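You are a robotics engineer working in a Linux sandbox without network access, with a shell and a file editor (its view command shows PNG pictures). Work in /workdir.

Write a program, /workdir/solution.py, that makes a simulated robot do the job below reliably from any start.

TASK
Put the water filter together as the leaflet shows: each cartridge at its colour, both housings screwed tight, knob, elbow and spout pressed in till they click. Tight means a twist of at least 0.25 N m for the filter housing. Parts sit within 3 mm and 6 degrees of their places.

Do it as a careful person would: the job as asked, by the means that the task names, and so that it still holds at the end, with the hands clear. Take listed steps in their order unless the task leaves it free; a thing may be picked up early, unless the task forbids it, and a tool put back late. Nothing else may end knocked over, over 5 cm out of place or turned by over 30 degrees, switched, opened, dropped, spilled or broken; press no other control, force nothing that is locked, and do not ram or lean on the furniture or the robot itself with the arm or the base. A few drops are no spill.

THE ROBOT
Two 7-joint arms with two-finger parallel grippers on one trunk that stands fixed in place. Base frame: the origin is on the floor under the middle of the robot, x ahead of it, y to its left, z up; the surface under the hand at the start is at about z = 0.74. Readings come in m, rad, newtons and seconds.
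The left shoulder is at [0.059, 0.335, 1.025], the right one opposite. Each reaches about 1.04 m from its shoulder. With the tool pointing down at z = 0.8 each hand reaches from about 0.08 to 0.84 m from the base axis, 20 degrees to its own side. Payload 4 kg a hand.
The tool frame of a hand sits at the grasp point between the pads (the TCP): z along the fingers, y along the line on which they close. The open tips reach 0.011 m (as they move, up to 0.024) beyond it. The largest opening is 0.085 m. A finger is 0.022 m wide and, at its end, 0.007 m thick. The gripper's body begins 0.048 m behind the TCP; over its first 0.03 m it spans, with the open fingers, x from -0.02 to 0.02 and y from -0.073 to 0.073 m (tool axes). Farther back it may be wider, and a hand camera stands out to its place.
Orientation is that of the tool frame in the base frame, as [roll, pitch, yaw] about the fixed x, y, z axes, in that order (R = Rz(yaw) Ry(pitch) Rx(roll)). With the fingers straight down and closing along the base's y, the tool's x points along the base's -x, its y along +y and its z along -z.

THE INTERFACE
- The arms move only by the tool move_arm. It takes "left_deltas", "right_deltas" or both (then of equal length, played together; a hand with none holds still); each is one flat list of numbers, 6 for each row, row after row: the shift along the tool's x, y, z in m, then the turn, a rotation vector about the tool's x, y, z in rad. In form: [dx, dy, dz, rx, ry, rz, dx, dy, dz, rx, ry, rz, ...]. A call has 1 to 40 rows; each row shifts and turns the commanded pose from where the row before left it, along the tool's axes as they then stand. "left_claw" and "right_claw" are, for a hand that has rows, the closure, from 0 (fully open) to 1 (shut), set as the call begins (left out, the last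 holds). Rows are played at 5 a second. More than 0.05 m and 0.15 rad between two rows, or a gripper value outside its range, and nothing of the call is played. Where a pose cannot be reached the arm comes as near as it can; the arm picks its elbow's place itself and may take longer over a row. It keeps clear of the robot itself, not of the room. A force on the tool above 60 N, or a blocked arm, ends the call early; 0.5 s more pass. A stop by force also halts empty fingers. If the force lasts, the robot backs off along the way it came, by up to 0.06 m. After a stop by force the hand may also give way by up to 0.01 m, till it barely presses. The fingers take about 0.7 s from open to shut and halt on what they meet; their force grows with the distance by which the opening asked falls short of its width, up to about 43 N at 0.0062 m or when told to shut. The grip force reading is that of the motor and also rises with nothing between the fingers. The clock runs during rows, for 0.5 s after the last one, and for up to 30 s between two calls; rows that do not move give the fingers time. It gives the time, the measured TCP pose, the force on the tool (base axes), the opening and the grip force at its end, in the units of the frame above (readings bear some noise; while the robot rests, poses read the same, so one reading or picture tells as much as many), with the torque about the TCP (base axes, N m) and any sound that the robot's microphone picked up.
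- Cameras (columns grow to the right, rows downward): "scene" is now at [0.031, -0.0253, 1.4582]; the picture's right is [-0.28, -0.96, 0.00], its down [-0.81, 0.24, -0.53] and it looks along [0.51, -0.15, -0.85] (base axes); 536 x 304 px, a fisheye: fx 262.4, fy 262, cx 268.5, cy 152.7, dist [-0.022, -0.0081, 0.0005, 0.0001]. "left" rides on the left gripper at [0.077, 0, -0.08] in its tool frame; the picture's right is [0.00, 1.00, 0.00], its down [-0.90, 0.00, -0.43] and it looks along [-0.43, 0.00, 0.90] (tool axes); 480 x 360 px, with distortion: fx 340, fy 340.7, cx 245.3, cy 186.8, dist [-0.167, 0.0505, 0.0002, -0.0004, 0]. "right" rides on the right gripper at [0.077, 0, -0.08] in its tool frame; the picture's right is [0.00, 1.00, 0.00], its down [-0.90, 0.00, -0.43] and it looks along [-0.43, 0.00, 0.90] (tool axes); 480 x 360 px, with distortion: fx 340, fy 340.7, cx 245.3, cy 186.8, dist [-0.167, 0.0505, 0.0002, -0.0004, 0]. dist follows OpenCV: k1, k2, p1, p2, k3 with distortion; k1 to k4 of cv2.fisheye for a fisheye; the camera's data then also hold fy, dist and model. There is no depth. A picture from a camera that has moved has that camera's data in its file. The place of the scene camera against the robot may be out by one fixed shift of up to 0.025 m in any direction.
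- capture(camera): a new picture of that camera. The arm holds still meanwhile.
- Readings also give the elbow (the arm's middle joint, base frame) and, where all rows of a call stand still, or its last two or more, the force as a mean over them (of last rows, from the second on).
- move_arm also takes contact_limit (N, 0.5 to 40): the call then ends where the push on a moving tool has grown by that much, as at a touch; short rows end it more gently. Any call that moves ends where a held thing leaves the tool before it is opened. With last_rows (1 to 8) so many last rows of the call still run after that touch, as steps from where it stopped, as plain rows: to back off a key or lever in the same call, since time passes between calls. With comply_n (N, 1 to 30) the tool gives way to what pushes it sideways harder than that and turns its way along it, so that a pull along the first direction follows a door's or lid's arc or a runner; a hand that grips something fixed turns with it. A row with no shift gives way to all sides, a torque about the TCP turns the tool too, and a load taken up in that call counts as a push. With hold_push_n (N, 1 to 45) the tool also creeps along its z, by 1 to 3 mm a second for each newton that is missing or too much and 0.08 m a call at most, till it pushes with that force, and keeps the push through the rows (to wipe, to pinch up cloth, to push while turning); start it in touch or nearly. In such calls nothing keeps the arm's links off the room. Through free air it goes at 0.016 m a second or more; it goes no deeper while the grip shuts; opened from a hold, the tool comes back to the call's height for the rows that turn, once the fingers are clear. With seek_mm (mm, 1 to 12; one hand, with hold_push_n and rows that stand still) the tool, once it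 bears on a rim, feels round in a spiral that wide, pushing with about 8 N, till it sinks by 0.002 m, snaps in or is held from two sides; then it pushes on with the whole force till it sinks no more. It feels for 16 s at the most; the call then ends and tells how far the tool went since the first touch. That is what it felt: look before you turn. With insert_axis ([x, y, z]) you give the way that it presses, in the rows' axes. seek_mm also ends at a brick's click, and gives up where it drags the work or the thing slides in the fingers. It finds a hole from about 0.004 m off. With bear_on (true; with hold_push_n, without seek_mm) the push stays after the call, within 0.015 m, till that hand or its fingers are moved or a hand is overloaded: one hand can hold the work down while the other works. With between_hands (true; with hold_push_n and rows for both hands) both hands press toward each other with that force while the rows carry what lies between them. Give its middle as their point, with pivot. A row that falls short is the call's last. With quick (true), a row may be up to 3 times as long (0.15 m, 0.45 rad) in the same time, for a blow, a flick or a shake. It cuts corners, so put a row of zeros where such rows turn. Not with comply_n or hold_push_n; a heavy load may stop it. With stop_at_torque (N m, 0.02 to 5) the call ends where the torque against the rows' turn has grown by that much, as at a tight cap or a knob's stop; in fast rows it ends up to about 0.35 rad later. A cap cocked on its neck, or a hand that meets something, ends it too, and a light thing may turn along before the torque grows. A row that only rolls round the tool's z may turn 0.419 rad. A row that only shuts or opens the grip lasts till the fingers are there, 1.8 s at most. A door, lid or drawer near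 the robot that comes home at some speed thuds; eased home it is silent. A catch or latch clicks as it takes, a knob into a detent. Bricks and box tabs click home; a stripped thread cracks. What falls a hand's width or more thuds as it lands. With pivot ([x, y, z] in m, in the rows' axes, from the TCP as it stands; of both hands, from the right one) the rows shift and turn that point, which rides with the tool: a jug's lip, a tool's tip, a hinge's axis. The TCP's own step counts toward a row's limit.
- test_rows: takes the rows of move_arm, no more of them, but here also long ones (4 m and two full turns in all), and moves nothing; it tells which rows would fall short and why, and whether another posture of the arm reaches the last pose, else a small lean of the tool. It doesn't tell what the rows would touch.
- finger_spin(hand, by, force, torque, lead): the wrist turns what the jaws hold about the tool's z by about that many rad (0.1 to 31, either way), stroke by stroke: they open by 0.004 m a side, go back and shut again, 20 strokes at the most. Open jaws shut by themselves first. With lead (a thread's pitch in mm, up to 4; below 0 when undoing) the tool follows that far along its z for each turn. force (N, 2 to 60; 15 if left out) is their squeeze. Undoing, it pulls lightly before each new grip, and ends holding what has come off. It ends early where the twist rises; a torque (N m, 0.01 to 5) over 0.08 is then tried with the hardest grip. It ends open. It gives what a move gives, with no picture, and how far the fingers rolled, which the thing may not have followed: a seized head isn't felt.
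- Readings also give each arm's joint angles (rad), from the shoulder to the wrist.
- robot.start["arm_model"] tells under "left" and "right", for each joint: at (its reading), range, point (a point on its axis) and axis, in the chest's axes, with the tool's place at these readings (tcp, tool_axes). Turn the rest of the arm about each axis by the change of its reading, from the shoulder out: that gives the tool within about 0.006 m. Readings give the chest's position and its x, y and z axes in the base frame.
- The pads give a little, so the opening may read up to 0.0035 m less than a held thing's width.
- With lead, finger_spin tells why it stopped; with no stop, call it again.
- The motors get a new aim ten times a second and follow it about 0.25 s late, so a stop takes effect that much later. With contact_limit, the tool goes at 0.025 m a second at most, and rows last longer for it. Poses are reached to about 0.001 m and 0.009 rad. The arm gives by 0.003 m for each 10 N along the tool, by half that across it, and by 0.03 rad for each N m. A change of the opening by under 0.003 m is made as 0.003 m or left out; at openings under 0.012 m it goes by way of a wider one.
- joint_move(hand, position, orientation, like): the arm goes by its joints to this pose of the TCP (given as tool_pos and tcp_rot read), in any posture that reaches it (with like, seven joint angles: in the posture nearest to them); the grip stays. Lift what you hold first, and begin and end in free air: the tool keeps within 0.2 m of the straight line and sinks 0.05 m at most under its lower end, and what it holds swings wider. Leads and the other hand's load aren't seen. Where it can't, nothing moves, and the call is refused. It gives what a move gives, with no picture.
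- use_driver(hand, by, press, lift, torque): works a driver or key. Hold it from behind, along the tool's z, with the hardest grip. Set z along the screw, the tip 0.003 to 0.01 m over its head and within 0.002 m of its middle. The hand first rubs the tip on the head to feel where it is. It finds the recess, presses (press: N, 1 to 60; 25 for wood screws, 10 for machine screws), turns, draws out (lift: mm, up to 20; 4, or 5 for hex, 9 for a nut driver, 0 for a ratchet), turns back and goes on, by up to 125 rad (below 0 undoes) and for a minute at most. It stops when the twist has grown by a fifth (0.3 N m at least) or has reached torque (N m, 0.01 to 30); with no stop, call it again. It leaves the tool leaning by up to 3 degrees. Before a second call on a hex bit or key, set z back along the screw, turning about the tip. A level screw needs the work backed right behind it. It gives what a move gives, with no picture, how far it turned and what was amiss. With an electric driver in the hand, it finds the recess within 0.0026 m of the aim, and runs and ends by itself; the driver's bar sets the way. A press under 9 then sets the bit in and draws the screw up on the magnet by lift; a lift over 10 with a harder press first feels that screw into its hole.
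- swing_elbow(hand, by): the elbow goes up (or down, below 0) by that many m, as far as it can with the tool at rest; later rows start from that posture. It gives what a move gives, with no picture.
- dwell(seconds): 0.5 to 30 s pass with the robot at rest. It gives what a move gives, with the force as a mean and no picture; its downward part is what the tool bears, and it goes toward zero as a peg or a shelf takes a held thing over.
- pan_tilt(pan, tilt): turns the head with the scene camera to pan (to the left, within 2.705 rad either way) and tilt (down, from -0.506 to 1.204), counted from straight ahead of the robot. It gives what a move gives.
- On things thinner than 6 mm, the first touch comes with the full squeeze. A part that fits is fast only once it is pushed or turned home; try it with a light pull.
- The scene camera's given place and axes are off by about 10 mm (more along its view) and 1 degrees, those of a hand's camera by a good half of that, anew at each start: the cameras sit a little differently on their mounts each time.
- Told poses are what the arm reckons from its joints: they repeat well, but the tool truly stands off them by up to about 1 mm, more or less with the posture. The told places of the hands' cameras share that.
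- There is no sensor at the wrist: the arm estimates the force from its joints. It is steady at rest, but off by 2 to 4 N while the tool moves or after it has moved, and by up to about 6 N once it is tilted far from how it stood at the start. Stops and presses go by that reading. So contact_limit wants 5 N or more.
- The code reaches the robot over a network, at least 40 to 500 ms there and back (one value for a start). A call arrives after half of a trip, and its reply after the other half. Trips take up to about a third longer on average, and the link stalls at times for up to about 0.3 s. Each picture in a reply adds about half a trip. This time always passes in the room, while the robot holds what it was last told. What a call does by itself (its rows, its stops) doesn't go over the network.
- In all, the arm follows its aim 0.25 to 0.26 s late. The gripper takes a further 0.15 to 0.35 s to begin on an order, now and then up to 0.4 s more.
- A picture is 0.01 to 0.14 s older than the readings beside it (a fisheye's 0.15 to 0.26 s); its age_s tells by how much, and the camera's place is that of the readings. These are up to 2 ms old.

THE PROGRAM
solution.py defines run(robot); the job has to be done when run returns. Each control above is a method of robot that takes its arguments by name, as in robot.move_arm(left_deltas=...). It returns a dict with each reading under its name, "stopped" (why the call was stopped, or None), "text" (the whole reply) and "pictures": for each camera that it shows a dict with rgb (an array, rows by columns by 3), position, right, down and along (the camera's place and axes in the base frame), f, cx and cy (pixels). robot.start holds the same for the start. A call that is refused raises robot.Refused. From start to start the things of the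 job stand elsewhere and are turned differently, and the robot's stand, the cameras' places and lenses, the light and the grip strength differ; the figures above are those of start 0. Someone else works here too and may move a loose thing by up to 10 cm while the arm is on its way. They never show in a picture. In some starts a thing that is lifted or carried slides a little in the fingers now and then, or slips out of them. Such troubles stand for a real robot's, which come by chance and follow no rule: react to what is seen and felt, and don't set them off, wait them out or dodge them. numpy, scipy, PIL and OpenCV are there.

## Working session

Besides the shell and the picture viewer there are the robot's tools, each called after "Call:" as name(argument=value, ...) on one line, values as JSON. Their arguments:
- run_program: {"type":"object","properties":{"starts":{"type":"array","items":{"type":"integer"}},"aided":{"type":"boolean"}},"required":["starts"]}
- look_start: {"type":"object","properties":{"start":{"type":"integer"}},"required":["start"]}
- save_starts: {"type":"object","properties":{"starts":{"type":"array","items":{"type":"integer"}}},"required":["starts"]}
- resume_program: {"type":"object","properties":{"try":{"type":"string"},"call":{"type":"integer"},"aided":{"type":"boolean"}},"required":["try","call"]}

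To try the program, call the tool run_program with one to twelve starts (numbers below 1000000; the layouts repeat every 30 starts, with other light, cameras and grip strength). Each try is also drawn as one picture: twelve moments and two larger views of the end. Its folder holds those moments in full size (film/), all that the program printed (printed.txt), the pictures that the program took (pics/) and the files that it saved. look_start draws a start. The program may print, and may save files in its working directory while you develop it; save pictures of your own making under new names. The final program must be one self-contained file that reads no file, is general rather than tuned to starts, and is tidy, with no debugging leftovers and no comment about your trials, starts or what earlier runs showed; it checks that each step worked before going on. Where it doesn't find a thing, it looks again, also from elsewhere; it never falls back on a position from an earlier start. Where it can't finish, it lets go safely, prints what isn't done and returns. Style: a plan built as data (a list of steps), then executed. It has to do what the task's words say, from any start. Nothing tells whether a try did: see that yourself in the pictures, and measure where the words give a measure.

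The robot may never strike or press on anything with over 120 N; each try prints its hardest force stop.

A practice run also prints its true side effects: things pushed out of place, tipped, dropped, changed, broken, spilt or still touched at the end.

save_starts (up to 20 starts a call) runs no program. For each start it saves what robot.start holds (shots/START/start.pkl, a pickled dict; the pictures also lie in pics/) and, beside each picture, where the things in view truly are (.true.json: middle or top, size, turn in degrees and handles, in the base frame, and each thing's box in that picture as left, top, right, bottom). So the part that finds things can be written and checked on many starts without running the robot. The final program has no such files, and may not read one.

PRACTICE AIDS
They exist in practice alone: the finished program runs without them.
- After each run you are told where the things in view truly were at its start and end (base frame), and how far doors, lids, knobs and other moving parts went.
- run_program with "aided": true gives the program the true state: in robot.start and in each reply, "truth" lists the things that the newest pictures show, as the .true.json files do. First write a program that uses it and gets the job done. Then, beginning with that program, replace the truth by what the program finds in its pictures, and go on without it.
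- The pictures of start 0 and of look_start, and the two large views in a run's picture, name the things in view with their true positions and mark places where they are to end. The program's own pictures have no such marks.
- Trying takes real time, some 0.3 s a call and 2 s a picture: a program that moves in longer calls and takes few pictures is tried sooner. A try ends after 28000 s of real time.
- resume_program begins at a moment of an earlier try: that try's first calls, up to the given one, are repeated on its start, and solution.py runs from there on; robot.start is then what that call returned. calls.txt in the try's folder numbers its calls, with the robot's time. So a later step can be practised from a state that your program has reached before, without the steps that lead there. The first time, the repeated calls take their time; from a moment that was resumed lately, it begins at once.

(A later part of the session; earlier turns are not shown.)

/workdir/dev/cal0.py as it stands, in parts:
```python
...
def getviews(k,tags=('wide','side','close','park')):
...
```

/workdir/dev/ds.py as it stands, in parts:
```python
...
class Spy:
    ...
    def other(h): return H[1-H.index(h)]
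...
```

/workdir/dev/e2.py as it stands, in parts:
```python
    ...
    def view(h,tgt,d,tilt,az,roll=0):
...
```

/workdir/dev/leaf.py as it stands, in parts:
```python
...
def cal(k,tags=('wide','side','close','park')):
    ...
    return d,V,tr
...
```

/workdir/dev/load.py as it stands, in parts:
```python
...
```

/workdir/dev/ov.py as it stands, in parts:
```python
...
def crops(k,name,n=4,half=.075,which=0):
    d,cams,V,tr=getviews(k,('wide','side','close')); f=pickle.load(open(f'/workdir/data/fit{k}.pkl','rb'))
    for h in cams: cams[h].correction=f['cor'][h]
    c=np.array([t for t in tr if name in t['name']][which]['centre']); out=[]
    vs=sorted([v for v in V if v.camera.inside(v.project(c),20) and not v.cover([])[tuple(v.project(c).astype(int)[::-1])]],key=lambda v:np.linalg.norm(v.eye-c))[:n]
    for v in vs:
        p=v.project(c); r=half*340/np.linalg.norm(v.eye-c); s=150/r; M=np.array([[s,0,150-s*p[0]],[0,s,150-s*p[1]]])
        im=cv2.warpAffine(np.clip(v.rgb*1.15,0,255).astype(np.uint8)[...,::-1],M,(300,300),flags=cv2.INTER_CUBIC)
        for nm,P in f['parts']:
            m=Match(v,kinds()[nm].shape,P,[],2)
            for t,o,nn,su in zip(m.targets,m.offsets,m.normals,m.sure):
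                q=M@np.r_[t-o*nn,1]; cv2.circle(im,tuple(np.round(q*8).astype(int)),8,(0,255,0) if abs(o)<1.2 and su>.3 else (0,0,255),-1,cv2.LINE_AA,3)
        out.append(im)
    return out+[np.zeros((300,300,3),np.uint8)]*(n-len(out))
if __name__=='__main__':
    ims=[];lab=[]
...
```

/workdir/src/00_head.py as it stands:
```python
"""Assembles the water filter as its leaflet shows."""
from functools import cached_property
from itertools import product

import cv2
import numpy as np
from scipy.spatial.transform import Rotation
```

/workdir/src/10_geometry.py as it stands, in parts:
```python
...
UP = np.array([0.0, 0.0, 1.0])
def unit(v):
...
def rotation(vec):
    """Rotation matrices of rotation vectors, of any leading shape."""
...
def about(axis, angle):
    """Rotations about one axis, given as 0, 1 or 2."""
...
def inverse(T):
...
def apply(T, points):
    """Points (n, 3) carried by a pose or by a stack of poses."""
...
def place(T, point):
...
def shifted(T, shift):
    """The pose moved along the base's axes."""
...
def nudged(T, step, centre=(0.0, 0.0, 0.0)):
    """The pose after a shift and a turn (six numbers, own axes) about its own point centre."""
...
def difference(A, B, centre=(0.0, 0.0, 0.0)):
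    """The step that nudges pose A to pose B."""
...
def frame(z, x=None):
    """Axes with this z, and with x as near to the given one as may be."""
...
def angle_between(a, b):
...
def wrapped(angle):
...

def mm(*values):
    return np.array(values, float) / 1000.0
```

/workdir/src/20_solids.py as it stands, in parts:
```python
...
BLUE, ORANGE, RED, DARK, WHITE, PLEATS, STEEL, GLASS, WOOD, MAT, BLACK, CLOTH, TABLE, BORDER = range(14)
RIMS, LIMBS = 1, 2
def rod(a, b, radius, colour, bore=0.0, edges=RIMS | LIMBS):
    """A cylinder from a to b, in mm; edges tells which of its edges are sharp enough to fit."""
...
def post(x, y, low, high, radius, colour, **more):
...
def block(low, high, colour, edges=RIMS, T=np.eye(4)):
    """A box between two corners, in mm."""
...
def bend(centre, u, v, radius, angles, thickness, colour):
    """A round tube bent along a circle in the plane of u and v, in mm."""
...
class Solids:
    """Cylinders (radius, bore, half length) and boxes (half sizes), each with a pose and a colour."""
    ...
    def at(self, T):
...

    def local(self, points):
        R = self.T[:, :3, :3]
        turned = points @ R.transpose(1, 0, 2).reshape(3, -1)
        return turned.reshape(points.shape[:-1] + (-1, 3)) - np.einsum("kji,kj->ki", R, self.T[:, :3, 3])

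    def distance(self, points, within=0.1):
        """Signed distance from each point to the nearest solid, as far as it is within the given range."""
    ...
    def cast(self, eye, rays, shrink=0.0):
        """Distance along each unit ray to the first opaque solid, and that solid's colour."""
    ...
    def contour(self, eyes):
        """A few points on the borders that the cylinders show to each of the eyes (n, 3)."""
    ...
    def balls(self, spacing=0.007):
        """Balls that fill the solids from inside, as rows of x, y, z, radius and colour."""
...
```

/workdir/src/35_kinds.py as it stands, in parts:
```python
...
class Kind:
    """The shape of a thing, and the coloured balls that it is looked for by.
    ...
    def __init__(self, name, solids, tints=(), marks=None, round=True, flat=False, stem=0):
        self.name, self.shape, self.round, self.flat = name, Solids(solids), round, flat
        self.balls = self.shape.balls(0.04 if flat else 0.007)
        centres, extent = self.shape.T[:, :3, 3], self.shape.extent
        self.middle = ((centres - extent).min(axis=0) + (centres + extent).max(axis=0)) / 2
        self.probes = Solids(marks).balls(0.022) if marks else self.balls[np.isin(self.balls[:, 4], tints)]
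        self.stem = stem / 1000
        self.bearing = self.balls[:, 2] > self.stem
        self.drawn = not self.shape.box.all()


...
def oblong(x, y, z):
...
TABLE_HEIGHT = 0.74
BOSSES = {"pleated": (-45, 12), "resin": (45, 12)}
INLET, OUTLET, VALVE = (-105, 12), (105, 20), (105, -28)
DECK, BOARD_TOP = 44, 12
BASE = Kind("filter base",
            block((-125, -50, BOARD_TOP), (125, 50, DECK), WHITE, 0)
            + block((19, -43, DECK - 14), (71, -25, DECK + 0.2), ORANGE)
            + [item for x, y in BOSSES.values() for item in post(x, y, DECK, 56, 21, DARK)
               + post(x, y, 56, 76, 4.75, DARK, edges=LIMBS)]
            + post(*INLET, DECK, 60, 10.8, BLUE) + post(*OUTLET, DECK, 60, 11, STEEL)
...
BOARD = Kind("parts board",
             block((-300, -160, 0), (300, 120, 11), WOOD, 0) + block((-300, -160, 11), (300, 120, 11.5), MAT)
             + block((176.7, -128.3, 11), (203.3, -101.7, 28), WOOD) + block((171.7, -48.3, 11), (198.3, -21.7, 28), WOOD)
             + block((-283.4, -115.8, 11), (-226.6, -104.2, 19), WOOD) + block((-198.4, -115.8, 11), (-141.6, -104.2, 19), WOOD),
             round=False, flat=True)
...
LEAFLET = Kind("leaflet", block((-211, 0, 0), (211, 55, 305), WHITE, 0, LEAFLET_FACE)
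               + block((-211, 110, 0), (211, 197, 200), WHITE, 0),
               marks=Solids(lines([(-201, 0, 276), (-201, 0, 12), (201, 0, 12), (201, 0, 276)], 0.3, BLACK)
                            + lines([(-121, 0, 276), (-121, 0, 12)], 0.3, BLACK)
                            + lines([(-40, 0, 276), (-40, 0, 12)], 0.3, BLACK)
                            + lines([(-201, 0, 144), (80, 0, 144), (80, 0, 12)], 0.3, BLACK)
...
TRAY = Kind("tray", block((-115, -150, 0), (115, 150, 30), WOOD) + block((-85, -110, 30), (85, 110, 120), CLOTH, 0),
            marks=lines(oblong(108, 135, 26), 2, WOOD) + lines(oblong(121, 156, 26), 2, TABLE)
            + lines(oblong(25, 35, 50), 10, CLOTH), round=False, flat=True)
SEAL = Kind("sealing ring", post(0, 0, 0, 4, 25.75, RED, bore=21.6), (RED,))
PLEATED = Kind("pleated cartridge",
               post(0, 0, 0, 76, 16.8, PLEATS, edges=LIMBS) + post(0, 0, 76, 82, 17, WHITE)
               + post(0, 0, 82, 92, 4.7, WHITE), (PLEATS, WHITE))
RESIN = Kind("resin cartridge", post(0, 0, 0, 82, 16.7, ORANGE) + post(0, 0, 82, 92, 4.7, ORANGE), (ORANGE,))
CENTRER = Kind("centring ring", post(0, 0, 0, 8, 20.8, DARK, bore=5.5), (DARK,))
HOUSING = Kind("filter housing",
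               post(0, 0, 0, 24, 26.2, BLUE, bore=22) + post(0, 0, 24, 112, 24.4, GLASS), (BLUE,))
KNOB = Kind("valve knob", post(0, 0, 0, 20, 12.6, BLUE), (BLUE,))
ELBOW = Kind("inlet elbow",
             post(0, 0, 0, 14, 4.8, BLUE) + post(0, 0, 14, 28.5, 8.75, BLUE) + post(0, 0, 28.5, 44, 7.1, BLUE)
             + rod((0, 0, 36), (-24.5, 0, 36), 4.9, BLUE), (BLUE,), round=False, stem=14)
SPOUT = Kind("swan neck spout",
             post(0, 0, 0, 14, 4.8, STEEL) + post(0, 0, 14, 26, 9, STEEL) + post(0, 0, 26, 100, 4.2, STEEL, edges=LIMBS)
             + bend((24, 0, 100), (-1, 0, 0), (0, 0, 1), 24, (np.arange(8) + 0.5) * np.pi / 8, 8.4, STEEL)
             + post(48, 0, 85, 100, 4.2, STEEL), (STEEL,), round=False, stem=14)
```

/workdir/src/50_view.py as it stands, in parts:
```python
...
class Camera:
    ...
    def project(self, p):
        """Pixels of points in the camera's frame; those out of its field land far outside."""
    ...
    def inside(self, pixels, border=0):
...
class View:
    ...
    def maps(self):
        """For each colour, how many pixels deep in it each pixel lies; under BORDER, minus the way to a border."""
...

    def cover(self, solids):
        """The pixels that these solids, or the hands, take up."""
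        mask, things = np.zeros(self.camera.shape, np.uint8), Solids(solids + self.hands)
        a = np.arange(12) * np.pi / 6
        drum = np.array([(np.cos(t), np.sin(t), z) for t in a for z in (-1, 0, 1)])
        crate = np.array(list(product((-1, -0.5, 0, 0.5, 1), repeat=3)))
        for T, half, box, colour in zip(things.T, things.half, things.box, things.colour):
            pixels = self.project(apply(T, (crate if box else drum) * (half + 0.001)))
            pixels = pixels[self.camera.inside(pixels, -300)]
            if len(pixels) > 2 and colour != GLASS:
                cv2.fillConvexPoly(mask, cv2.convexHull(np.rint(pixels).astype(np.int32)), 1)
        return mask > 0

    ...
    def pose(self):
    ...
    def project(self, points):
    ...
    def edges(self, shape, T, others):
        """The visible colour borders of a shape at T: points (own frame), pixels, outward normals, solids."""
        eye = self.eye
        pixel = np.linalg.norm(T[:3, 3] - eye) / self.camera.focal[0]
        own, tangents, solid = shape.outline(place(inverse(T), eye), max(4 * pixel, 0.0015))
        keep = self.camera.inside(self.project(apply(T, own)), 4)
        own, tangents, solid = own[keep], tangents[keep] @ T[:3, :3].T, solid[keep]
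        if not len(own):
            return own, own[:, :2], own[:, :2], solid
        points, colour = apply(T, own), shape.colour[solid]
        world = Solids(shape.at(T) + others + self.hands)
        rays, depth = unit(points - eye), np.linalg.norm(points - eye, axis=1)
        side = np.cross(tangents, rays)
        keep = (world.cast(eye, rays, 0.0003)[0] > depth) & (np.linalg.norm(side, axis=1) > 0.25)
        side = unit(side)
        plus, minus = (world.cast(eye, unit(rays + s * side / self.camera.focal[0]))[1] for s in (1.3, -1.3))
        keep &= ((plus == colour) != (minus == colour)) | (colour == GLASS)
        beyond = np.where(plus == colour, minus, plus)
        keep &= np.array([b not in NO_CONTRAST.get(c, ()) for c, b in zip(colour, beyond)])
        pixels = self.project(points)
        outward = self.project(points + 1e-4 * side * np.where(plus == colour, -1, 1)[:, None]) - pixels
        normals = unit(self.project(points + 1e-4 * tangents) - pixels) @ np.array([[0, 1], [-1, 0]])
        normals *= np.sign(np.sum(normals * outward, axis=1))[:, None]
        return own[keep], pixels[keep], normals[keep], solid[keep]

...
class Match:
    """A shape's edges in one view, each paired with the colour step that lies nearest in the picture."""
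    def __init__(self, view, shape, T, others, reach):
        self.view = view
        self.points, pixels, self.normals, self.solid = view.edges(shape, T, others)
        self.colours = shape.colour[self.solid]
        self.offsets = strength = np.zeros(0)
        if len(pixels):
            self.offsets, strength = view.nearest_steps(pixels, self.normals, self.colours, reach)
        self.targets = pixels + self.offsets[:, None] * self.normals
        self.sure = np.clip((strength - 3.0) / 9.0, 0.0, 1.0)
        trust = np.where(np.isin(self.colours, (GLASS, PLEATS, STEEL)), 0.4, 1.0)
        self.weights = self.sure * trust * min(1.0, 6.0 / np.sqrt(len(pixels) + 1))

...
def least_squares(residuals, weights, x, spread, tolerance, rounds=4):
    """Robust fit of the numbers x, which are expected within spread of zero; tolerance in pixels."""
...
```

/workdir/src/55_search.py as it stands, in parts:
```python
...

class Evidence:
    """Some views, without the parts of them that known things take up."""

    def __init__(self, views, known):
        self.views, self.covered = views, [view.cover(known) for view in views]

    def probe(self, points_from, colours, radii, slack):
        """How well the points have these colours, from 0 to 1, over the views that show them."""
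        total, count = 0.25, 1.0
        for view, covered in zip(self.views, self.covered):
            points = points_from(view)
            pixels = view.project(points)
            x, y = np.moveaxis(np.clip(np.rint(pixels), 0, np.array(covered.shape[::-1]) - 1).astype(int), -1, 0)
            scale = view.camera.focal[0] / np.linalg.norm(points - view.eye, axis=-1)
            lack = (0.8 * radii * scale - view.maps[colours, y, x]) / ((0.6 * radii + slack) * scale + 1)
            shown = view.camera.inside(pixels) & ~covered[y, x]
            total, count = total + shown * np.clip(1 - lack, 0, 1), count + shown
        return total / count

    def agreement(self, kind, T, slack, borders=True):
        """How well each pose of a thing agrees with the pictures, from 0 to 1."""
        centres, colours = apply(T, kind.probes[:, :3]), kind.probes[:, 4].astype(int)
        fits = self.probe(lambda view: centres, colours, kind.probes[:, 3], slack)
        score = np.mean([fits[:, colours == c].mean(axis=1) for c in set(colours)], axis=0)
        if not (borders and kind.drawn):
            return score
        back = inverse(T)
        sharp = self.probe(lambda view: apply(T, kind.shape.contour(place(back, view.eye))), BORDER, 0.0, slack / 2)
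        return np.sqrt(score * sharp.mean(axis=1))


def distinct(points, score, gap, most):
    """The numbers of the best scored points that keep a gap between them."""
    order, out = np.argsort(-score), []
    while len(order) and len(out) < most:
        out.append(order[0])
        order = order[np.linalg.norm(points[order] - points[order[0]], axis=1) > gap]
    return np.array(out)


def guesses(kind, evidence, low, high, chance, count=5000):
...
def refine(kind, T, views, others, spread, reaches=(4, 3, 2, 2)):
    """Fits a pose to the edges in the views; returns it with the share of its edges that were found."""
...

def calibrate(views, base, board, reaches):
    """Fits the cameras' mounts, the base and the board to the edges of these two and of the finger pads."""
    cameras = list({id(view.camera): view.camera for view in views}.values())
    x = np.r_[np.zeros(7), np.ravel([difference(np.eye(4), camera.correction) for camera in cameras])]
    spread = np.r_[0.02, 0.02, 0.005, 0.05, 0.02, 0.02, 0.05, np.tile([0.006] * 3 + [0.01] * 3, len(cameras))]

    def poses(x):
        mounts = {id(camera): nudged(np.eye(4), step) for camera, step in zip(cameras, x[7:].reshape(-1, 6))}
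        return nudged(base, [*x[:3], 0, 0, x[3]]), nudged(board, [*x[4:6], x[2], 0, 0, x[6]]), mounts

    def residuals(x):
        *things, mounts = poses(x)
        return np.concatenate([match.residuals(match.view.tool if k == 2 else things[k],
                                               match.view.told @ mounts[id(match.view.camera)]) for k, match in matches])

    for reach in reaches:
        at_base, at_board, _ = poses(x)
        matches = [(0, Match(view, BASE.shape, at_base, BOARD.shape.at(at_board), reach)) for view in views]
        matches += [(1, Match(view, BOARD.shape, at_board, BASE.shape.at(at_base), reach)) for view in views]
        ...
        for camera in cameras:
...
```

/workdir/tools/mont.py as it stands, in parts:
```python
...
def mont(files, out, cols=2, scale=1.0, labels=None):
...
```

View /workdir/v/a.png

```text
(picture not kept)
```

```bash
cd /workdir/dev; cat > dims.py <<'E'
from leaf import *
GROUND=block((-500,-1500,700),(1500,1500,740),TABLE,0)
def moved(m,A,B):
    k=m.solid; loc=np.einsum('nij,nj->ni',inverse(A.T[k]),np.c_[m.points,np.ones(len(k))])[:,:3]
    rad=np.hypot(loc[:,0],loc[:,1]); inner=(A.size[k,1]>0)&(np.abs(rad-A.size[k,1])<1e-5)
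    f=np.where(inner,B.size[k,1]/np.maximum(A.size[k,1],1e-9),B.size[k,0]/A.size[k,0])
    return np.einsum('nij,nj->ni',B.T[k],np.c_[loc*np.c_[f,f,B.size[k,2]/A.size[k,2]],np.ones(len(k))])[:,:3]
M={'valve knob':(dict(r=12.6,a=0,b=18),lambda r,a,b:post(0,0,a,b,r,BLUE),10),
 'centring ring':(dict(r=20.8,a=0,b=8,i=5.5),lambda r,a,b,i:post(0,0,a,b,r,DARK,bore=i),4),
 'sealing ring':(dict(r=25.75,a=0,b=4,i=21.6),lambda r,a,b,i:post(0,0,a,b,r,RED,bore=i),2),
 'resin cartridge':(dict(r=16.7,a=0,b=82,p=4.7,c=92),lambda r,a,b,p,c:post(0,0,a,b,r,ORANGE)+post(0,0,b,c,p,ORANGE),46),
 'pleated cartridge':(dict(r=17,q=16.5,a=76,b=82,p=4.7,c=92),lambda r,q,a,b,p,c:post(0,0,0,a,q,PLEATS,edges=LIMBS)+post(0,0,a,b,r,WHITE)+post(0,0,b,c,p,WHITE),46),
 'filter housing':(dict(r=26.2,a=0,b=24,i=22,g=24.4,c=112),lambda r,a,b,i,g,c:post(0,0,a,b,r,BLUE,bore=i)+post(0,0,b,c,g,GLASS),56),
 'inlet elbow':(dict(s=4.8,o=0,a=14,r=8.75,b=28.5,n=7.1,c=40,d=4.5,e=43,h=36,l=24.5,w=4.9),lambda s,o,a,r,b,n,c,d,e,h,l,w:post(0,0,o,a,s,BLUE)+post(0,0,a,b,r,BLUE)+post(0,0,b,c,n,BLUE)+post(0,0,c,e,d,BLUE)+rod((0,0,h),(-l,0,h),w,BLUE),22),
 'swan neck spout':(dict(r=9,a=14,b=26,t=4.2,h=100,R=24,e=85),lambda r,a,b,t,h,R,e:post(0,0,a,b,r,STEEL)+post(0,0,b,h,t,STEEL,edges=LIMBS)+bend((R,0,h),(-1,0,0),(0,0,1),R,(np.arange(8)+.5)*np.pi/8,2*t,STEEL)+post(2*R,0,e,h,t,STEEL),64)}
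data={k:cal(k,('side','close','wide')) for k in (1,3,4,5,10,13,14,16,21,22,26,28)}
for name,(P0,make,hz) in M.items():
    inst=[]
    for k,(d,V,tr) in data.items():
        G=GROUND+BOARD.shape.at(d['S'])+BASE.shape.at(d['S'])
        for t in tr:
            if t['name']!=name: continue
            R=about(2,np.radians(t['yaw'])); sp=[3e-4,3e-4,1e-6,1e-6,1e-6,1e-6]; mid=mm(0,0,hz)
            if 'spout' in name: R=R@about(1,.075); mid=mm(21.5,0,64); sp=[.001]*3+[.02]*3
            elif 'elbow' in name:
                mid=mm(-8,0,22); sp=[3e-4]*3+[.02]*3
                if t['tilt']>7:
                    if abs(t['tilt']-91)>1: continue
                    C=[pose(R@about(0,s*np.pi/2),t['centre'])@pose(p=-mid) for s in(1,-1)]+[pose(R@about(1,s*np.pi/2)@about(2,u*np.pi/2),t['centre'])@pose(p=-mid) for s in(1,-1) for u in(1,-1)]
                    T,sh=max((refine(ELBOW,c,V,G,[.002]*3+[.2]*3,(6,4,3,2,2)) for c in C),key=lambda x:x[1]); R=T[:3,:3]
                    if sh<.7: continue
            elif t['tilt']>1: continue
            c=np.array(t['centre']); vs=sorted([v for v in V if v.camera.inside(v.project(c),10)],key=lambda v:np.linalg.norm(v.eye-c))[:5]
            inst.append([pose(R,c)@pose(p=-mid),vs,G,sp,mid])
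    inst=inst[:12]; keys=list(P0); n=6*len(inst); x=np.zeros(n+len(keys)); get=lambda x:Solids(make(*[P0[k]+1000*d for k,d in zip(keys,x[n:])]))
    for reach in (4,3,3,2,2):
        A=get(x); ms=[(i,Match(v,A,nudged(T,x[6*i:6*i+6],mid),G,reach)) for i,(T,vs,G,sp,mid) in enumerate(inst) for v in vs]; ms=[m for m in ms if len(m[1].solid)]
        def res(x):
            B=get(x); Ts=[nudged(I[0],x[6*i:6*i+6],I[4]) for i,I in enumerate(inst)]
            return np.concatenate([np.sum((m.view.project(apply(Ts[i],moved(m,A,B)))-m.targets)*m.normals,axis=1) for i,m in ms])
        W=np.concatenate([m.weights for _,m in ms]); x=least_squares(res,W,x,np.r_[np.concatenate([I[3] for I in inst]),[.002]*len(keys)],reach*.5)
    print(name,len(inst),{k:round(P0[k]+1000*d,1) for k,d in zip(keys,x[n:].tolist())},np.round(x[:n].reshape(-1,6).mean(0)*1000,1),np.median(np.abs(res(x))).round(2),flush=True)
E
time python3 dims.py
cat > /tmp/c.py <<'E'
import sys; sys.path.insert(0,'/workdir/dev')
from cal0 import *
ims=[]
for k,i in((2,13),(3,13),(3,5),(20,5),(25,13),(0,2)):
    d,cams,V,tr=getviews(k); v=V[i]; m=v.maps; im=np.zeros((360,480,3),np.uint8); im[m[WOOD]>0]=(0,120,200); im[m[CLOTH]>0]=(160,160,0); im[m[BORDER]>0]=255
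    ims+=[v.rgb[...,::-1].astype(np.uint8).copy(),im]
mont(ims,'/workdir/v/a.png',6,.66)
E
python3 /tmp/c.py
```

```text
valve knob 12 {'r': 12.3, 'a': 1.3, 'b': 17.4} [ 0.2 -0.1  0.  -0.  -0.  -0. ] 0.34
centring ring 12 {'r': 21.4, 'a': 2.4, 'b': 5.1, 'i': 3.9} [ 0.2  0.2 -0.   0.   0.  -0. ] 0.41
sealing ring 12 {'r': 26.1, 'a': 3.0, 'b': 3.0, 'i': 21.0} [ 0.5  0.9  0.  -0.   0.   0. ] 19.45
resin cartridge 9 {'r': 16.7, 'a': 1.3, 'b': 82.4, 'p': 4.5, 'c': 91.5} [-0.2  0.1  0.   0.   0.  -0. ] 0.21
pleated cartridge 12 {'r': 17.1, 'q': 16.8, 'a': 81.6, 'b': 81.6, 'p': 4.9, 'c': 91.7} [-0.3  0.1  0.  -0.  -0.   0. ] 3.41
filter housing 10 {'r': 26.5, 'a': 1.8, 'b': 23.3, 'i': 21.9, 'g': 24.5, 'c': 108.1} [ 0.1  0.2 -0.   0.  -0.   0. ] 0.62
inlet elbow 10 {'s': 4.5, 'o': 0.5, 'a': 14.1, 'r': 8.5, 'b': 28.5, 'n': 7.4, 'c': 42.1, 'd': 6.9, 'e': 42.5, 'h': 36.9, 'l': 24.5, 'w': 4.6} [ 0.1 -0.3  0.   5.7  1.7 -2.3] 0.41
swan neck spout 12 {'r': 8.7, 'a': 13.1, 'b': 28.0, 't': 3.7, 'h': 97.2, 'R': 23.9, 'e': 85.9} [ 0.5 -0.1 -0.   0.3 -5.   1.6] 0.4
real	0m39.065s
user	0m42.297s
sys	0m0.816s
```

View /workdir/v/a.png

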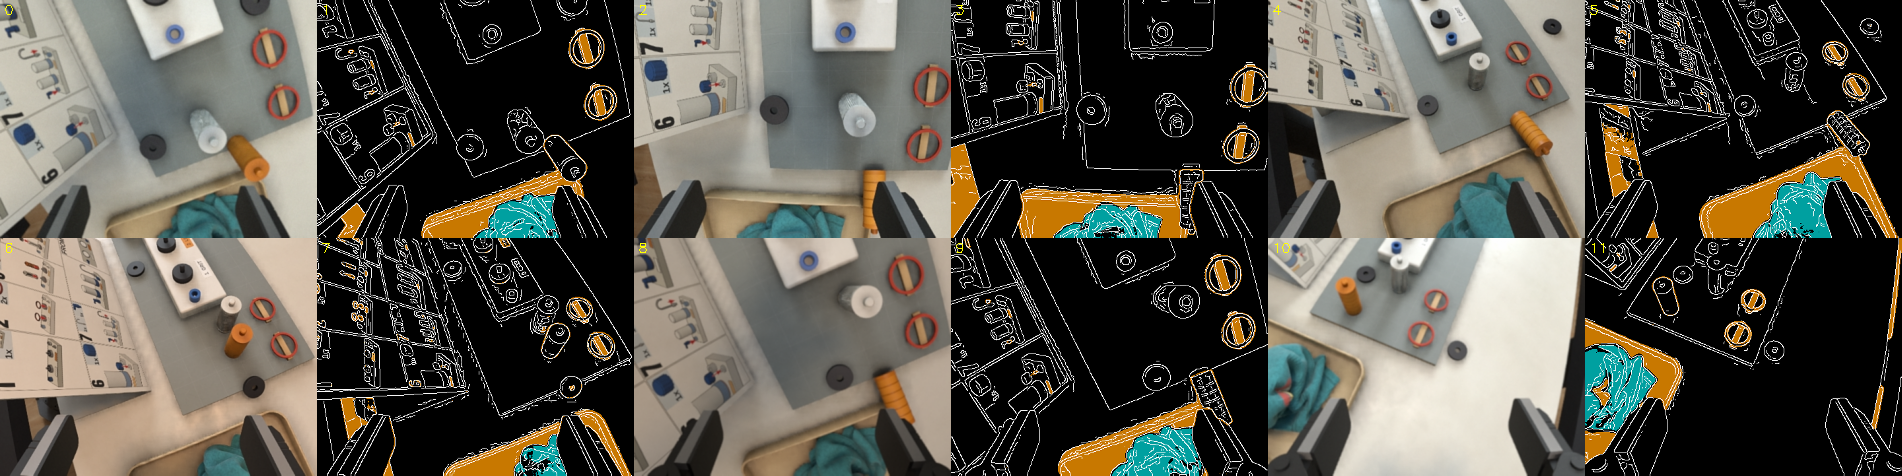

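```bash
cd /workdir; python3 - <<'E'
p='src/35_kinds.py'; s=open(p).read()
a=s.index('SEAL = Kind')
s=s[:a]+'''SEAL = Kind("sealing ring", post(0, 0, 0, 4, 25.75, RED, bore=21.6), (RED,))
PLEATED = Kind("pleated cartridge",
               post(0, 0, 0, 79, 16.8, PLEATS, edges=LIMBS) + post(0, 0, 79, 82, 17, WHITE)
               + post(0, 0, 82, 92, 4.7, WHITE),
               marks=post(0, 0, 5, 70, 12, PLEATS) + post(0, 0, 76, 84, 14, WHITE) + post(0, 0, 84, 92, 4, WHITE))
RESIN = Kind("resin cartridge", post(0, 0, 0, 82, 16.7, ORANGE) + post(0, 0, 82, 92, 4.6, ORANGE), (ORANGE,))
CENTRER = Kind("centring ring", post(0, 0, 0, 7, 20.9, DARK, bore=5), (DARK,))
HOUSING = Kind("filter housing",
               post(0, 0, 0, 23.5, 26.3, BLUE, bore=22) + post(0, 0, 23.5, 111, 24.4, GLASS), (BLUE,))
KNOB = Kind("valve knob", post(0, 0, 0, 18, 12.4, BLUE), (BLUE,))
ELBOW = Kind("inlet elbow",
             post(0, 0, 0, 14, 4.6, BLUE) + post(0, 0, 14, 28.5, 8.6, BLUE) + post(0, 0, 28.5, 42.5, 7.3, BLUE)
             + rod((0, 0, 36.8), (-24.5, 0, 36.8), 4.7, BLUE), (BLUE,), round=False, stem=14)
SPOUT = Kind("swan neck spout",
             post(0, 0, 0, 14, 4.6, STEEL) + post(0, 0, 14, 28.5, 8.7, STEEL)
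             + post(0, 0, 28.5, 98.5, 3.9, STEEL, edges=LIMBS) + post(48, 0, 87, 98.5, 3.9, STEEL)
             + bend((24, 0, 98.5), (-1, 0, 0), (0, 0, 1), 24, (np.arange(8) + 0.5) * np.pi / 8, 7.8, STEEL),
             (STEEL,), round=False, stem=14)


'''
s=s.replace("        self.probes = Solids(marks).balls(0.022) if marks else self.balls[np.isin(self.balls[:, 4], tints)]",
"""        probes = Solids(marks).balls(0.022 if flat else 0.012) if marks else self.balls[np.isin(self.balls[:, 4], tints)]
        self.probes = probes if flat else probes[spread_out(probes[:, :3], 18)]
        self.heart = self.probes[:, :3].mean(axis=0)""")
s=s.replace("self.bearing = self.balls[:, 2] > self.stem","self.bearing = self.balls[self.balls[:, 2] > self.stem]")
s=s.replace("INLET, OUTLET, VALVE =","STANDS = (190, -115), (185, -35)\nINLET, OUTLET, VALVE =")
s=s.replace("             + block((176.7, -128.3, 11), (203.3, -101.7, 28), WOOD) + block((171.7, -48.3, 11), (198.3, -21.7, 28), WOOD)\n             + block((-283.4, -115.8, 11), (-226.6, -104.2, 19), WOOD) + block((-198.4, -115.8, 11), (-141.6, -104.2, 19), WOOD),",
"""             + [block((x - 13.3, y - 13.3, 11), (x + 13.3, y + 13.3, 28), WOOD)[0] for x, y in STANDS]
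             + [block((x - 28.4, -115.8, 11), (x + 28.4, -104.2, 19), WOOD)[0] for x in (-255, -170)],""")
open(p,'w').write(s)
p='src/10_geometry.py'; s=open(p).read()
s=s.replace('''def mm(*values)''','''def spread_out(points, most):
    """The numbers of so many points that lie far from each other."""
    out, gaps = [], np.linalg.norm(points - points.mean(axis=0), axis=1)
    while len(out) < min(most, len(points)):
        out.append(gaps.argmax())
        gaps = np.minimum(gaps if len(out) > 1 else np.inf, np.linalg.norm(points - points[out[-1]], axis=1))
    return out


def mm(*values)''')
open(p,'w').write(s)
p='src/20_solids.py'; s=open(p).read()
s=s.replace('''    def local(self, points):''','''    def along(self, a, b, radius):
        """The solids that may come within this radius of the line from a to b."""
        offset, line = self.T[:, :3, 3] - a, b - a
        gap = offset - np.clip(offset @ line / (line @ line), 0, 1)[:, None] * line
        return list(compress(self.items, np.linalg.norm(gap, axis=1) < radius + np.linalg.norm(self.half, axis=1)))

    def local(self, points):''')
open(p,'w').write(s)
p='src/00_head.py'; s=open(p).read(); s=s.replace("import product","import compress, product"); open(p,'w').write(s)
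p='src/50_view.py'; s=open(p).read()
s=s.replace("        world = Solids(shape.at(T) + others + self.hands)\n","""        middle = points.mean(axis=0)
        around = Solids(others + self.hands).along(eye, 1.5 * middle - 0.5 * eye, np.ptp(points, axis=0).max())
        world = Solids(shape.at(T) + around)
""")
s=s.replace("    def cover(self, solids):",'''    def shows(self, point):
        """Whether a point lies in the picture and is not hidden by a hand."""
        pixel = self.project(point)
        return bool(self.camera.inside(pixel, 8)) and not self.fingers[int(pixel[1]), int(pixel[0])]

    @cached_property
    def fingers(self):
        return self.cover(self.hands)

    def cover(self, solids):''')
s=s.replace('''"""The pixels that these solids, or the hands, take up."""
        mask, things = np.zeros(self.camera.shape, np.uint8), Solids(solids + self.hands)''','''"""The pixels that these solids take up."""
        mask, things = np.zeros(self.camera.shape, np.uint8), Solids(solids)''')
s=s.replace("            pixels = self.project(apply(T, (crate if box else drum) * (half + 0.001)))\n            pixels = pixels[self.camera.inside(pixels, -300)]",
"            pixels = self.project(apply(T, (crate if box else drum) * (half + 0.001)))\n            pixels = pixels[self.camera.inside(pixels, -300)]")
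open(p,'w').write(s)

p='src/55_search.py'; s=open(p).read()
a=s.index("class Evidence"); b=s.index("def calibrate")
s=s[:a]+'''class Evidence:
    """Some views, without the parts of them that the hands and known things take up."""

    def __init__(self, views, known):
        self.views = views
        self.covered = [view.fingers | view.cover(known) if known else view.fingers for view in views]

    def probe(self, centres, points_from, colours, radii, slack, unseen=0.25):
        """How well the points round each centre have their colours, from 0 to 1, in the views that show them."""
        total = count = None
        for view, covered in zip(self.views, self.covered):
            rows = np.flatnonzero(view.camera.inside(view.project(centres), -60 if unseen < 0.4 else -2000))
            points = points_from(view, rows)
            if total is None:
                total, count = (np.full((len(centres), points.shape[1]), v) for v in (unseen, 1.0))
            pixels = view.project(points)
            x, y = np.moveaxis(np.clip(np.rint(pixels), 0, np.array(covered.shape[::-1]) - 1).astype(int), -1, 0)
            scale = view.camera.focal[0] / np.linalg.norm(centres[rows] - view.eye, axis=1)[:, None]
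            lack = (0.8 * radii * scale - view.maps[colours, y, x]) / ((0.6 * radii + slack) * scale + 1)
            shown = view.camera.inside(pixels) & ~covered[y, x]
            total[rows] += shown * np.clip(1 - lack, 0, 1)
            count[rows] += shown
        return total / count

    def agreement(self, kind, T, slack, borders=True):
        """How well each pose of a thing agrees with the pictures, from 0 to 1."""
        centres, colours = place(T, kind.heart), kind.probes[:, 4].astype(int)
        fits = self.probe(centres, lambda view, rows: apply(T[rows], kind.probes[:, :3]), colours, kind.probes[:, 3],
                          slack, 0.45 if kind.flat else 0.25)
        score = np.mean([fits[:, colours == c].mean(axis=1) for c in set(colours)], axis=0)
        if not (borders and kind.drawn):
            return score
        back = inverse(T)
        sharp = self.probe(centres, lambda view, rows: apply(T[rows], kind.shape.contour(place(back[rows], view.eye))),
                           BORDER, 0.0, slack / 2)
        return np.sqrt(score * sharp.mean(axis=1))


def distinct(points, score, gap, most):
    """The numbers of the best scored points that keep a gap between them."""
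    order, out = np.argsort(-score), []
    while len(order) and len(out) < most:
        out.append(order[0])
        order = order[np.linalg.norm(points[order] - points[order[0]], axis=1) > gap]
    return np.array(out)


def guesses(kind, evidence, low, high, chance, count=4000):
    """Poses that put some part of a thing where the pictures show its colour."""
    colour = next(c for c in (BLUE, RED, ORANGE, CLOTH, WHITE, DARK, STEEL) if c in kind.probes[:, 4])
    probes = kind.probes[kind.probes[:, 4] == colour]
    spots = chance.uniform(low, high, (int(np.clip(np.prod(high - low) / 0.008 ** 3, 20000, 100000)), 3))
    fit = evidence.probe(spots, lambda view, rows: spots[rows, None], colour, probes[:, 3].mean(), 0.004)[:, 0]
    best = distinct(spots, fit, 0.006, 200)
    odds = np.exp(10 * fit[best])
    spots = spots[chance.choice(best, count, p=odds / odds.sum())]
    lean = np.zeros(count) if kind.flat else chance.choice([0, 1, 1, 1, *chance.uniform(0, 2, 4)], count)
    R = about(2, chance.uniform(-np.pi, np.pi, count)) @ about(0, lean * np.pi / 2)
    R = R @ about(2, chance.uniform(-np.pi, np.pi, count))
    return pose(R, spots - (R @ probes[chance.integers(len(probes), size=count), :3, None])[..., 0])


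def clearance(kind, T, ground):
    """How far a thing hovers over the ground at each pose; below zero where it sinks in."""
    return (ground.distance(apply(T, kind.bearing[:, :3]), 0.035) - kind.bearing[:, 3]).min(axis=-1)


def search(kind, evidence, T, ground, chance, most=5, slack=0.0015):
    """Breeds guessed poses into the few that agree best with the pictures and rest on the ground."""
    size = np.linalg.norm(kind.probes[:, :3] - kind.heart, axis=1).max() + 0.005

    def rated(T, loose):
        score = evidence.agreement(kind, T, loose)
        return score if kind.flat else score - 15 * np.maximum(np.abs(clearance(kind, T, ground)) - loose, 0)

    if kind.flat:
        T[:, 2, 3] = TABLE_HEIGHT
    T = T[np.argsort(-evidence.agreement(kind, T, 0.008, False))[:1500]]
    score = rated(T, 0.008)
    for step, keep in zip(np.geomspace(0.008, 0.0008, 18), np.geomspace(80, most, 18).astype(int)):
        marks = np.c_[place(T, kind.heart), 0.015 * T[:, :3, 2], (0 if kind.round else 0.015) * T[:, :3, 0]]
        T = np.repeat(T[distinct(marks, score, 0.01, keep)][:, None], 200 // keep + 3, axis=1)
        change = chance.normal(size=T.shape[:2] + (6,)) * step * chance.uniform(0.2, 1.2, T.shape[:2] + (1,))
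        change *= (chance.random(change.shape) < 0.6) * ([1, 1, 0, 0, 0, 1] if kind.flat else 1)
        change[:, -1, 3:] *= 1 if kind.flat else 2 * size / step
        change[:, 0] = 0
        R = rotation(change[..., 3:] / size) @ T[..., :3, :3]
        T = pose(R, place(T, kind.heart) + change[..., :3] - R @ kind.heart)
        score = rated(T.reshape(-1, 4, 4), max(step, slack)).reshape(T.shape[:2])
        T, score = T[np.arange(len(T)), score.argmax(axis=1)], score.max(axis=1)
    order = np.argsort(-score)
    return T[order], score[order]


ADRIFT, RESTING = (0.004, 0.004, 0.004, 0.15, 0.15, 0.15), (0.004, 0.004, 0.0002, 0.002, 0.002, 0.15)


class Fit:
    """A pose fitted to the edges in some views; spread tells how far it may shift and turn about the axes."""

    def __init__(self, kind, T, views, others, spread, reaches=(5, 4, 3, 2, 2), axes=None):
        self.T, self.share, self.found = T, 0.0, 0.0
        pivot = pose(axes, place(T, kind.middle))
        rest, x = inverse(pivot) @ T, np.zeros(6)

        def residuals(x):
            moved = nudged(pivot, x) @ rest
            return np.concatenate([match.residuals(moved) for match in matches])

        for reach in reaches:
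            matches = [Match(view, kind.shape, nudged(pivot, x) @ rest, others, reach) for view in views]
            if sum(len(match.sure) for match in matches) < 8:
                return
            x = least_squares(residuals, np.concatenate([match.weights for match in matches]), x, spread, reach / 2)
        hits = np.concatenate([match.sure for match in matches]) * (np.abs(residuals(x)) < 1.2)
        trust = np.concatenate([match.trust for match in matches])
        self.T, self.share, self.found = nudged(pivot, x) @ rest, hits @ trust / trust.sum(), hits.sum()


'''+s[b:]
open(p,'w').write(s)
p='src/50_view.py'; s=open(p).read()
s=s.replace("        trust = np.where(np.isin(self.colours, (GLASS, PLEATS, STEEL)), 0.4, 1.0)\n        self.weights = self.sure * trust *","        self.trust = np.where(np.isin(self.colours, (GLASS, PLEATS, STEEL)), 0.4, 1.0)\n        self.weights = self.sure * self.trust *")
open(p,'w').write(s)
E
cat > src/57_scene.py <<'E'
# ---------------------------------------------------------------- what is known of the scene

class Body:
    """One thing, with its pose once it has been found."""

    def __init__(self, kind):
        self.kind, self.T, self.seated = kind, None, False

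    @property
    def middle(self):
        return place(self.T, self.kind.middle)

    def solids(self):
        return [] if self.T is None else self.kind.shape.at(self.T)


def best_views(views, point, most=6):
    return sorted((view for view in views if view.shows(point)), key=lambda view: np.linalg.norm(view.eye - point))[:most]


class Scene:
    """The things on the table, and how they are found in views."""

    def __init__(self, chance):
        self.chance = chance
        self.base, self.board, self.leaflet, self.tray = map(Body, (BASE, BOARD, LEAFLET, TRAY))
        self.parts = [Body(kind) for kind in (RESIN, HOUSING, HOUSING, SEAL, SEAL, KNOB, ELBOW, SPOUT, PLEATED,
                                              CENTRER, CENTRER)]

    def solids(self, *without):
        table = block((250, -1500, -200), (1500, 1500, 0), TABLE, 0, pose(p=self.board.T[2, 3] * UP))
        bodies = [self.base, self.board, self.leaflet, self.tray] + self.parts
        return table + [item for body in bodies if body not in without for item in body.solids()]

    def find_station(self, views):
        """Finds the base and the board under it, and with them the errors of the cameras' mounts."""
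        evidence = Evidence(views, [])
        guess = guesses(BASE, evidence, mm(300, -550, 780), mm(1000, 550, 800), self.chance)
        for T in search(BASE, evidence, guess, None, self.chance, slack=0.008)[0][:3]:
            for view in views:
                view.camera.correction = np.eye(4)
            base, board, share = calibrate(views, T, T, (16, 14, 12, 10, 8, 6, 4, 3, 2, 2))
            if share > 0.6:
                self.base.T, self.board.T = base, board
                return True
        return False

    def find_leaflet(self, views):
        """Looks for the leaflet's print behind the board."""
        guess = nudged(self.board.T @ pose(p=mm(0, 160, 0)), self.chance.normal(size=(5000, 6)) * mm(40, 25, 0, 0, 0, 60))
        T, score = search(LEAFLET, Evidence(views, self.board.solids()), guess, None, self.chance)
        self.leaflet.T, self.leaflet.score = T[0], score[0]
        return score[0] > 0.3

    def find_tray(self, views):
        evidence = Evidence(views, self.board.solids() + self.leaflet.solids())
        middle = self.board.T[:3, 3]
        guess = guesses(TRAY, evidence, middle + mm(-400, -700, 20), middle + mm(400, 700, 80), self.chance)
        T, score = search(TRAY, evidence, guess, None, self.chance)
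        fits = [Fit(TRAY, t, views, self.solids(self.tray), (0.02, 0.02, 1e-4, 1e-4, 1e-4, 0.2), (14, 10, 7, 5, 3, 2))
                for t in T[:3]]
        self.tray.T, self.tray.score = max(fits, key=lambda fit: fit.found).T, score[0]

    def standing(self, kind, low, high, ground):
        """Upright poses of a part all over a region, and in the stands if it has a stem."""
        x, y = np.meshgrid(*(np.arange(a, b, 0.006) for a, b in zip(low[:2], high[:2])))
        spots, eye = np.c_[x.ravel(), y.ravel(), np.full(x.size, TABLE_HEIGHT)], (low + high) / 2 + 30 * UP
        if kind.stem:
            spots = np.repeat(apply(self.board.T, mm(*((*xy, 14) for xy in STANDS))), 300, axis=0)
        else:
            spots = eye + unit(spots - eye) * ground.cast(eye, unit(spots - eye))[0].clip(0, 31)[:, None]
        return pose(about(2, self.chance.uniform(-np.pi, np.pi, len(spots))), spots)

    def fit(self, part, T, views):
        """Fits a part freely, and then, if it seems to stand upright, standing on what is under it."""
        kind, others = part.kind, self.solids(part, self.tray)
        fit = Fit(kind, T, views, others, ADRIFT)
        if kind.stem or abs(fit.T[2, 2]) < 0.97:
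            return fit
        R = frame(np.sign(fit.T[2, 2]) * UP, fit.T[:3, 0])
        T = pose(R, place(fit.T, kind.middle) - R @ kind.middle + 0.006 * UP)
        ground = Solids(others)
        for _ in range(3):
            T = shifted(T, -clearance(kind, T, ground) * UP)
        level = Fit(kind, T, views, others, RESTING, (3, 2, 2))
        return level if level.share > 0.85 * fit.share else fit

    def find(self, part, views, near=None):
        """Searches the views for a part, on and round the board or near a point; tells whether it was found."""
        kind = part.kind
        corners = apply(self.board.T, mm(*oblong(450, 330, 0))) if near is None else near + mm((130,) * 3, (-130,) * 3)
        low, high = np.r_[corners.min(axis=0)[:2], TABLE_HEIGHT], np.r_[corners.max(axis=0)[:2], TABLE_HEIGHT + 0.11]
        known = [body for body in self.parts + [self.leaflet] if body is not part]
        evidence = Evidence(views, self.base.solids()[1:] + [item for body in known for item in body.solids()])
        ground = Solids(self.solids(part, self.tray))
        guess = np.r_[guesses(kind, evidence, low, high, self.chance), self.standing(kind, low, high, ground)]
        found, score = search(kind, evidence, guess, ground, self.chance)
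        best, rating = None, 0.0
        for T in found[score > score[0] - 0.12]:
            showing = best_views(views, place(T, kind.heart))
            turned = nudged(T, (0, 0, 0, np.pi, 0, 0), kind.middle if kind is not HOUSING else kind.heart)
            for fit in (self.fit(part, t, showing) for t in ([T, turned] if kind.round else [T])):
                amiss = max(abs(clearance(kind, fit.T, ground)) - 0.003, 0)
                merit = fit.share * evidence.agreement(kind, fit.T[None], 0.002)[0] - 30 * amiss
                if merit > rating:
                    best, rating = fit, merit
        part.rating = rating
        if rating > 0.2:
            part.T = best.T
            if kind in (SEAL, CENTRER, KNOB) and part.T[2, 2] < 0:
                part.T = nudged(part.T, (0, 0, 0, np.pi, 0, 0), kind.middle)
        return rating > 0.2


E
cat > dev/t2.py <<'E'
from cal0 import *
import time
MID={'swan neck spout':mm(21.5,0,63),'valve knob':mm(0,0,10),'inlet elbow':mm(-8,0,22)}
def check(K,P,tr):
    mid=MID.get(K.name,K.middle)
    t=min([t for t in tr if t['name']==K.name],key=lambda t:np.linalg.norm(t['centre']-place(P,mid)))
    e=(place(P,mid)-t['centre'])*1000; tilt=np.degrees(angle_between(P[:3,2],UP))-t['tilt']
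    yaw=0 if K.round else np.degrees(wrapped(np.arctan2(P[1,0],P[0,0])-np.radians(t['yaw'])))
    return e,tilt,yaw
def one(k):
    d,cams,V,tr=getviews(k,('wide','side','close')); sc=Scene(np.random.default_rng(0)); t0=time.process_time()
    W=[v for v in V if v.tag=='wide']; assert sc.find_station(W); sc.find_leaflet(W); o=f"{k}"; out=[]
    t=[t for t in tr if 'leaflet' in t['name']][0]; R=pose(about(2,np.radians(t['yaw'])),[*t['centre'][:2],.74])@pose(p=[0,-.0992,0]); o+=f" leaf {sc.leaflet.score:.2f} {np.round(difference(R,sc.leaflet.T)[[0,1,5]]*1000)}"
    sc.base.T,sc.board.T,sh=calibrate(V,sc.base.T,sc.board.T,(4,3,2,2)); sc.find_tray(V)
    t=[t for t in tr if 'tray' in t['name']][0]; R=pose(about(2,np.radians(t['yaw']+90)),[*t['centre'][:2],.74]); e=difference(R,sc.tray.T)*1000; e[5]=wrapped(e[5]/500)*500; o+=f" tray {sc.tray.score:.2f} {np.round(e[[0,1,5]])} "
    bad=''
    for p in sc.parts:
        ok=sc.find(p,V); o+=f" {p.rating*100:.0f}"
        if not ok: bad+=f'\n     {p.kind.name} NOT FOUND'; continue
        e,tilt,yaw=check(p.kind,p.T,tr); out.append((p.kind.name,e,tilt,yaw,p.rating))
        if np.linalg.norm(e)>3 or abs(tilt)>6 or abs(yaw)>8: bad+=f'\n     {p.kind.name} {np.round(e,1)} {tilt:.0f} {yaw:.0f}'
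    pickle.dump(dict(B=sc.base.T,D=sc.board.T,L=sc.leaflet.T,Y=sc.tray.T,parts=[(p.kind.name,p.T) for p in sc.parts if p.T is not None],out=out,cor={h:c.correction for h,c in cams.items()}),open(f'/workdir/data/fit{k}.pkl','wb'))
    return o+f" t {time.process_time()-t0:.0f}"+bad
if __name__=='__main__':
    for o in Pool(2).imap(one,list(map(int,sys.argv[1:])) or range(30)): print(o,flush=True)
E
cd dev; sed -i 's/v.cover(\[\])\[/v.fingers[/' ov.py; export OMP_NUM_THREADS=1 OPENBLAS_NUM_THREADS=1; time python3 t2.py 0 2 3 12 14 21
```

```text
/workdir/src/35_kinds.py:16: RuntimeWarning: Mean of empty slice.
  self.heart = self.probes[:, :3].mean(axis=0)
numpy/_core/_methods.py:136: RuntimeWarning: invalid value encountered in divide
  ret = um.true_divide(
multiprocessing.pool.RemoteTraceback: 
"""
Traceback (most recent call last):
  File "/workdir/dev/t2.py", line 18, in one
    ok=sc.find(p,V); o+=f" {p.rating*100:.0f}"
  File "/workdir/src/57_scene.py", line 97, in find
    found, score = search(kind, evidence, guess, ground, self.chance)
                   ~~~~~~^^^^^^^^^^^^^^^^^^^^^^^^^^^^^^^^^^^^^^^^^^^^
  File "/workdir/src/55_search.py", line 81, in search
    score = rated(T, 0.008)
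  File "/workdir/src/55_search.py", line 75, in rated
    score = evidence.agreement(kind, T, loose)
  File "/workdir/src/55_search.py", line 36, in agreement
    sharp = self.probe(centres, lambda view, rows: apply(T[rows], kind.shape.contour(place(back[rows], view.eye))),
  File "/workdir/src/55_search.py", line 15, in probe
    points = points_from(view, rows)
  File "/workdir/src/55_search.py", line 36, in <lambda>
    sharp = self.probe(centres, lambda view, rows: apply(T[rows], kind.shape.contour(place(back[rows], view.eye))),
                                                                  ~~~~~~~~~~~~~~~~~~^^^^^^^^^^^^^^^^^^^^^^^^^^^^^
  File "/workdir/src/20_solids.py", line 133, in contour
    for (T, (radius, _, half), box, _, edges), e in zip(self.items, self.local(eyes).transpose(1, 2, 0)):
                                                                    ~~~~~~~~~~^^^^^^
  File "/workdir/src/20_solids.py", line 56, in local
    return turned.reshape(points.shape[:-1] + (-1, 3)) - np.einsum("kji,kj->ki", R, self.T[:, :3, 3])
           ~~~~~~~~~~~~~~^^^^^^^^^^^^^^^^^^^^^^^^^^^^^
ValueError: cannot reshape array of size 0 into shape (0,newaxis,3)
"""

The above exception was the direct cause of the following exception:

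Traceback (most recent call last):
  File "/workdir/dev/t2.py", line 25, in <module>
    for o in Pool(2).imap(one,list(map(int,sys.argv[1:])) or range(30)): print(o,flush=True)
             ~~~~~~~~~~~~^^^^^^^^^^^^^^^^^^^^^^^^^^^^^^^^^^^^^^^^^^^^^^
ValueError: cannot reshape array of size 0 into shape (0,newaxis,3)

real	0m10.241s
user	0m19.132s
sys	0m0.687s
```

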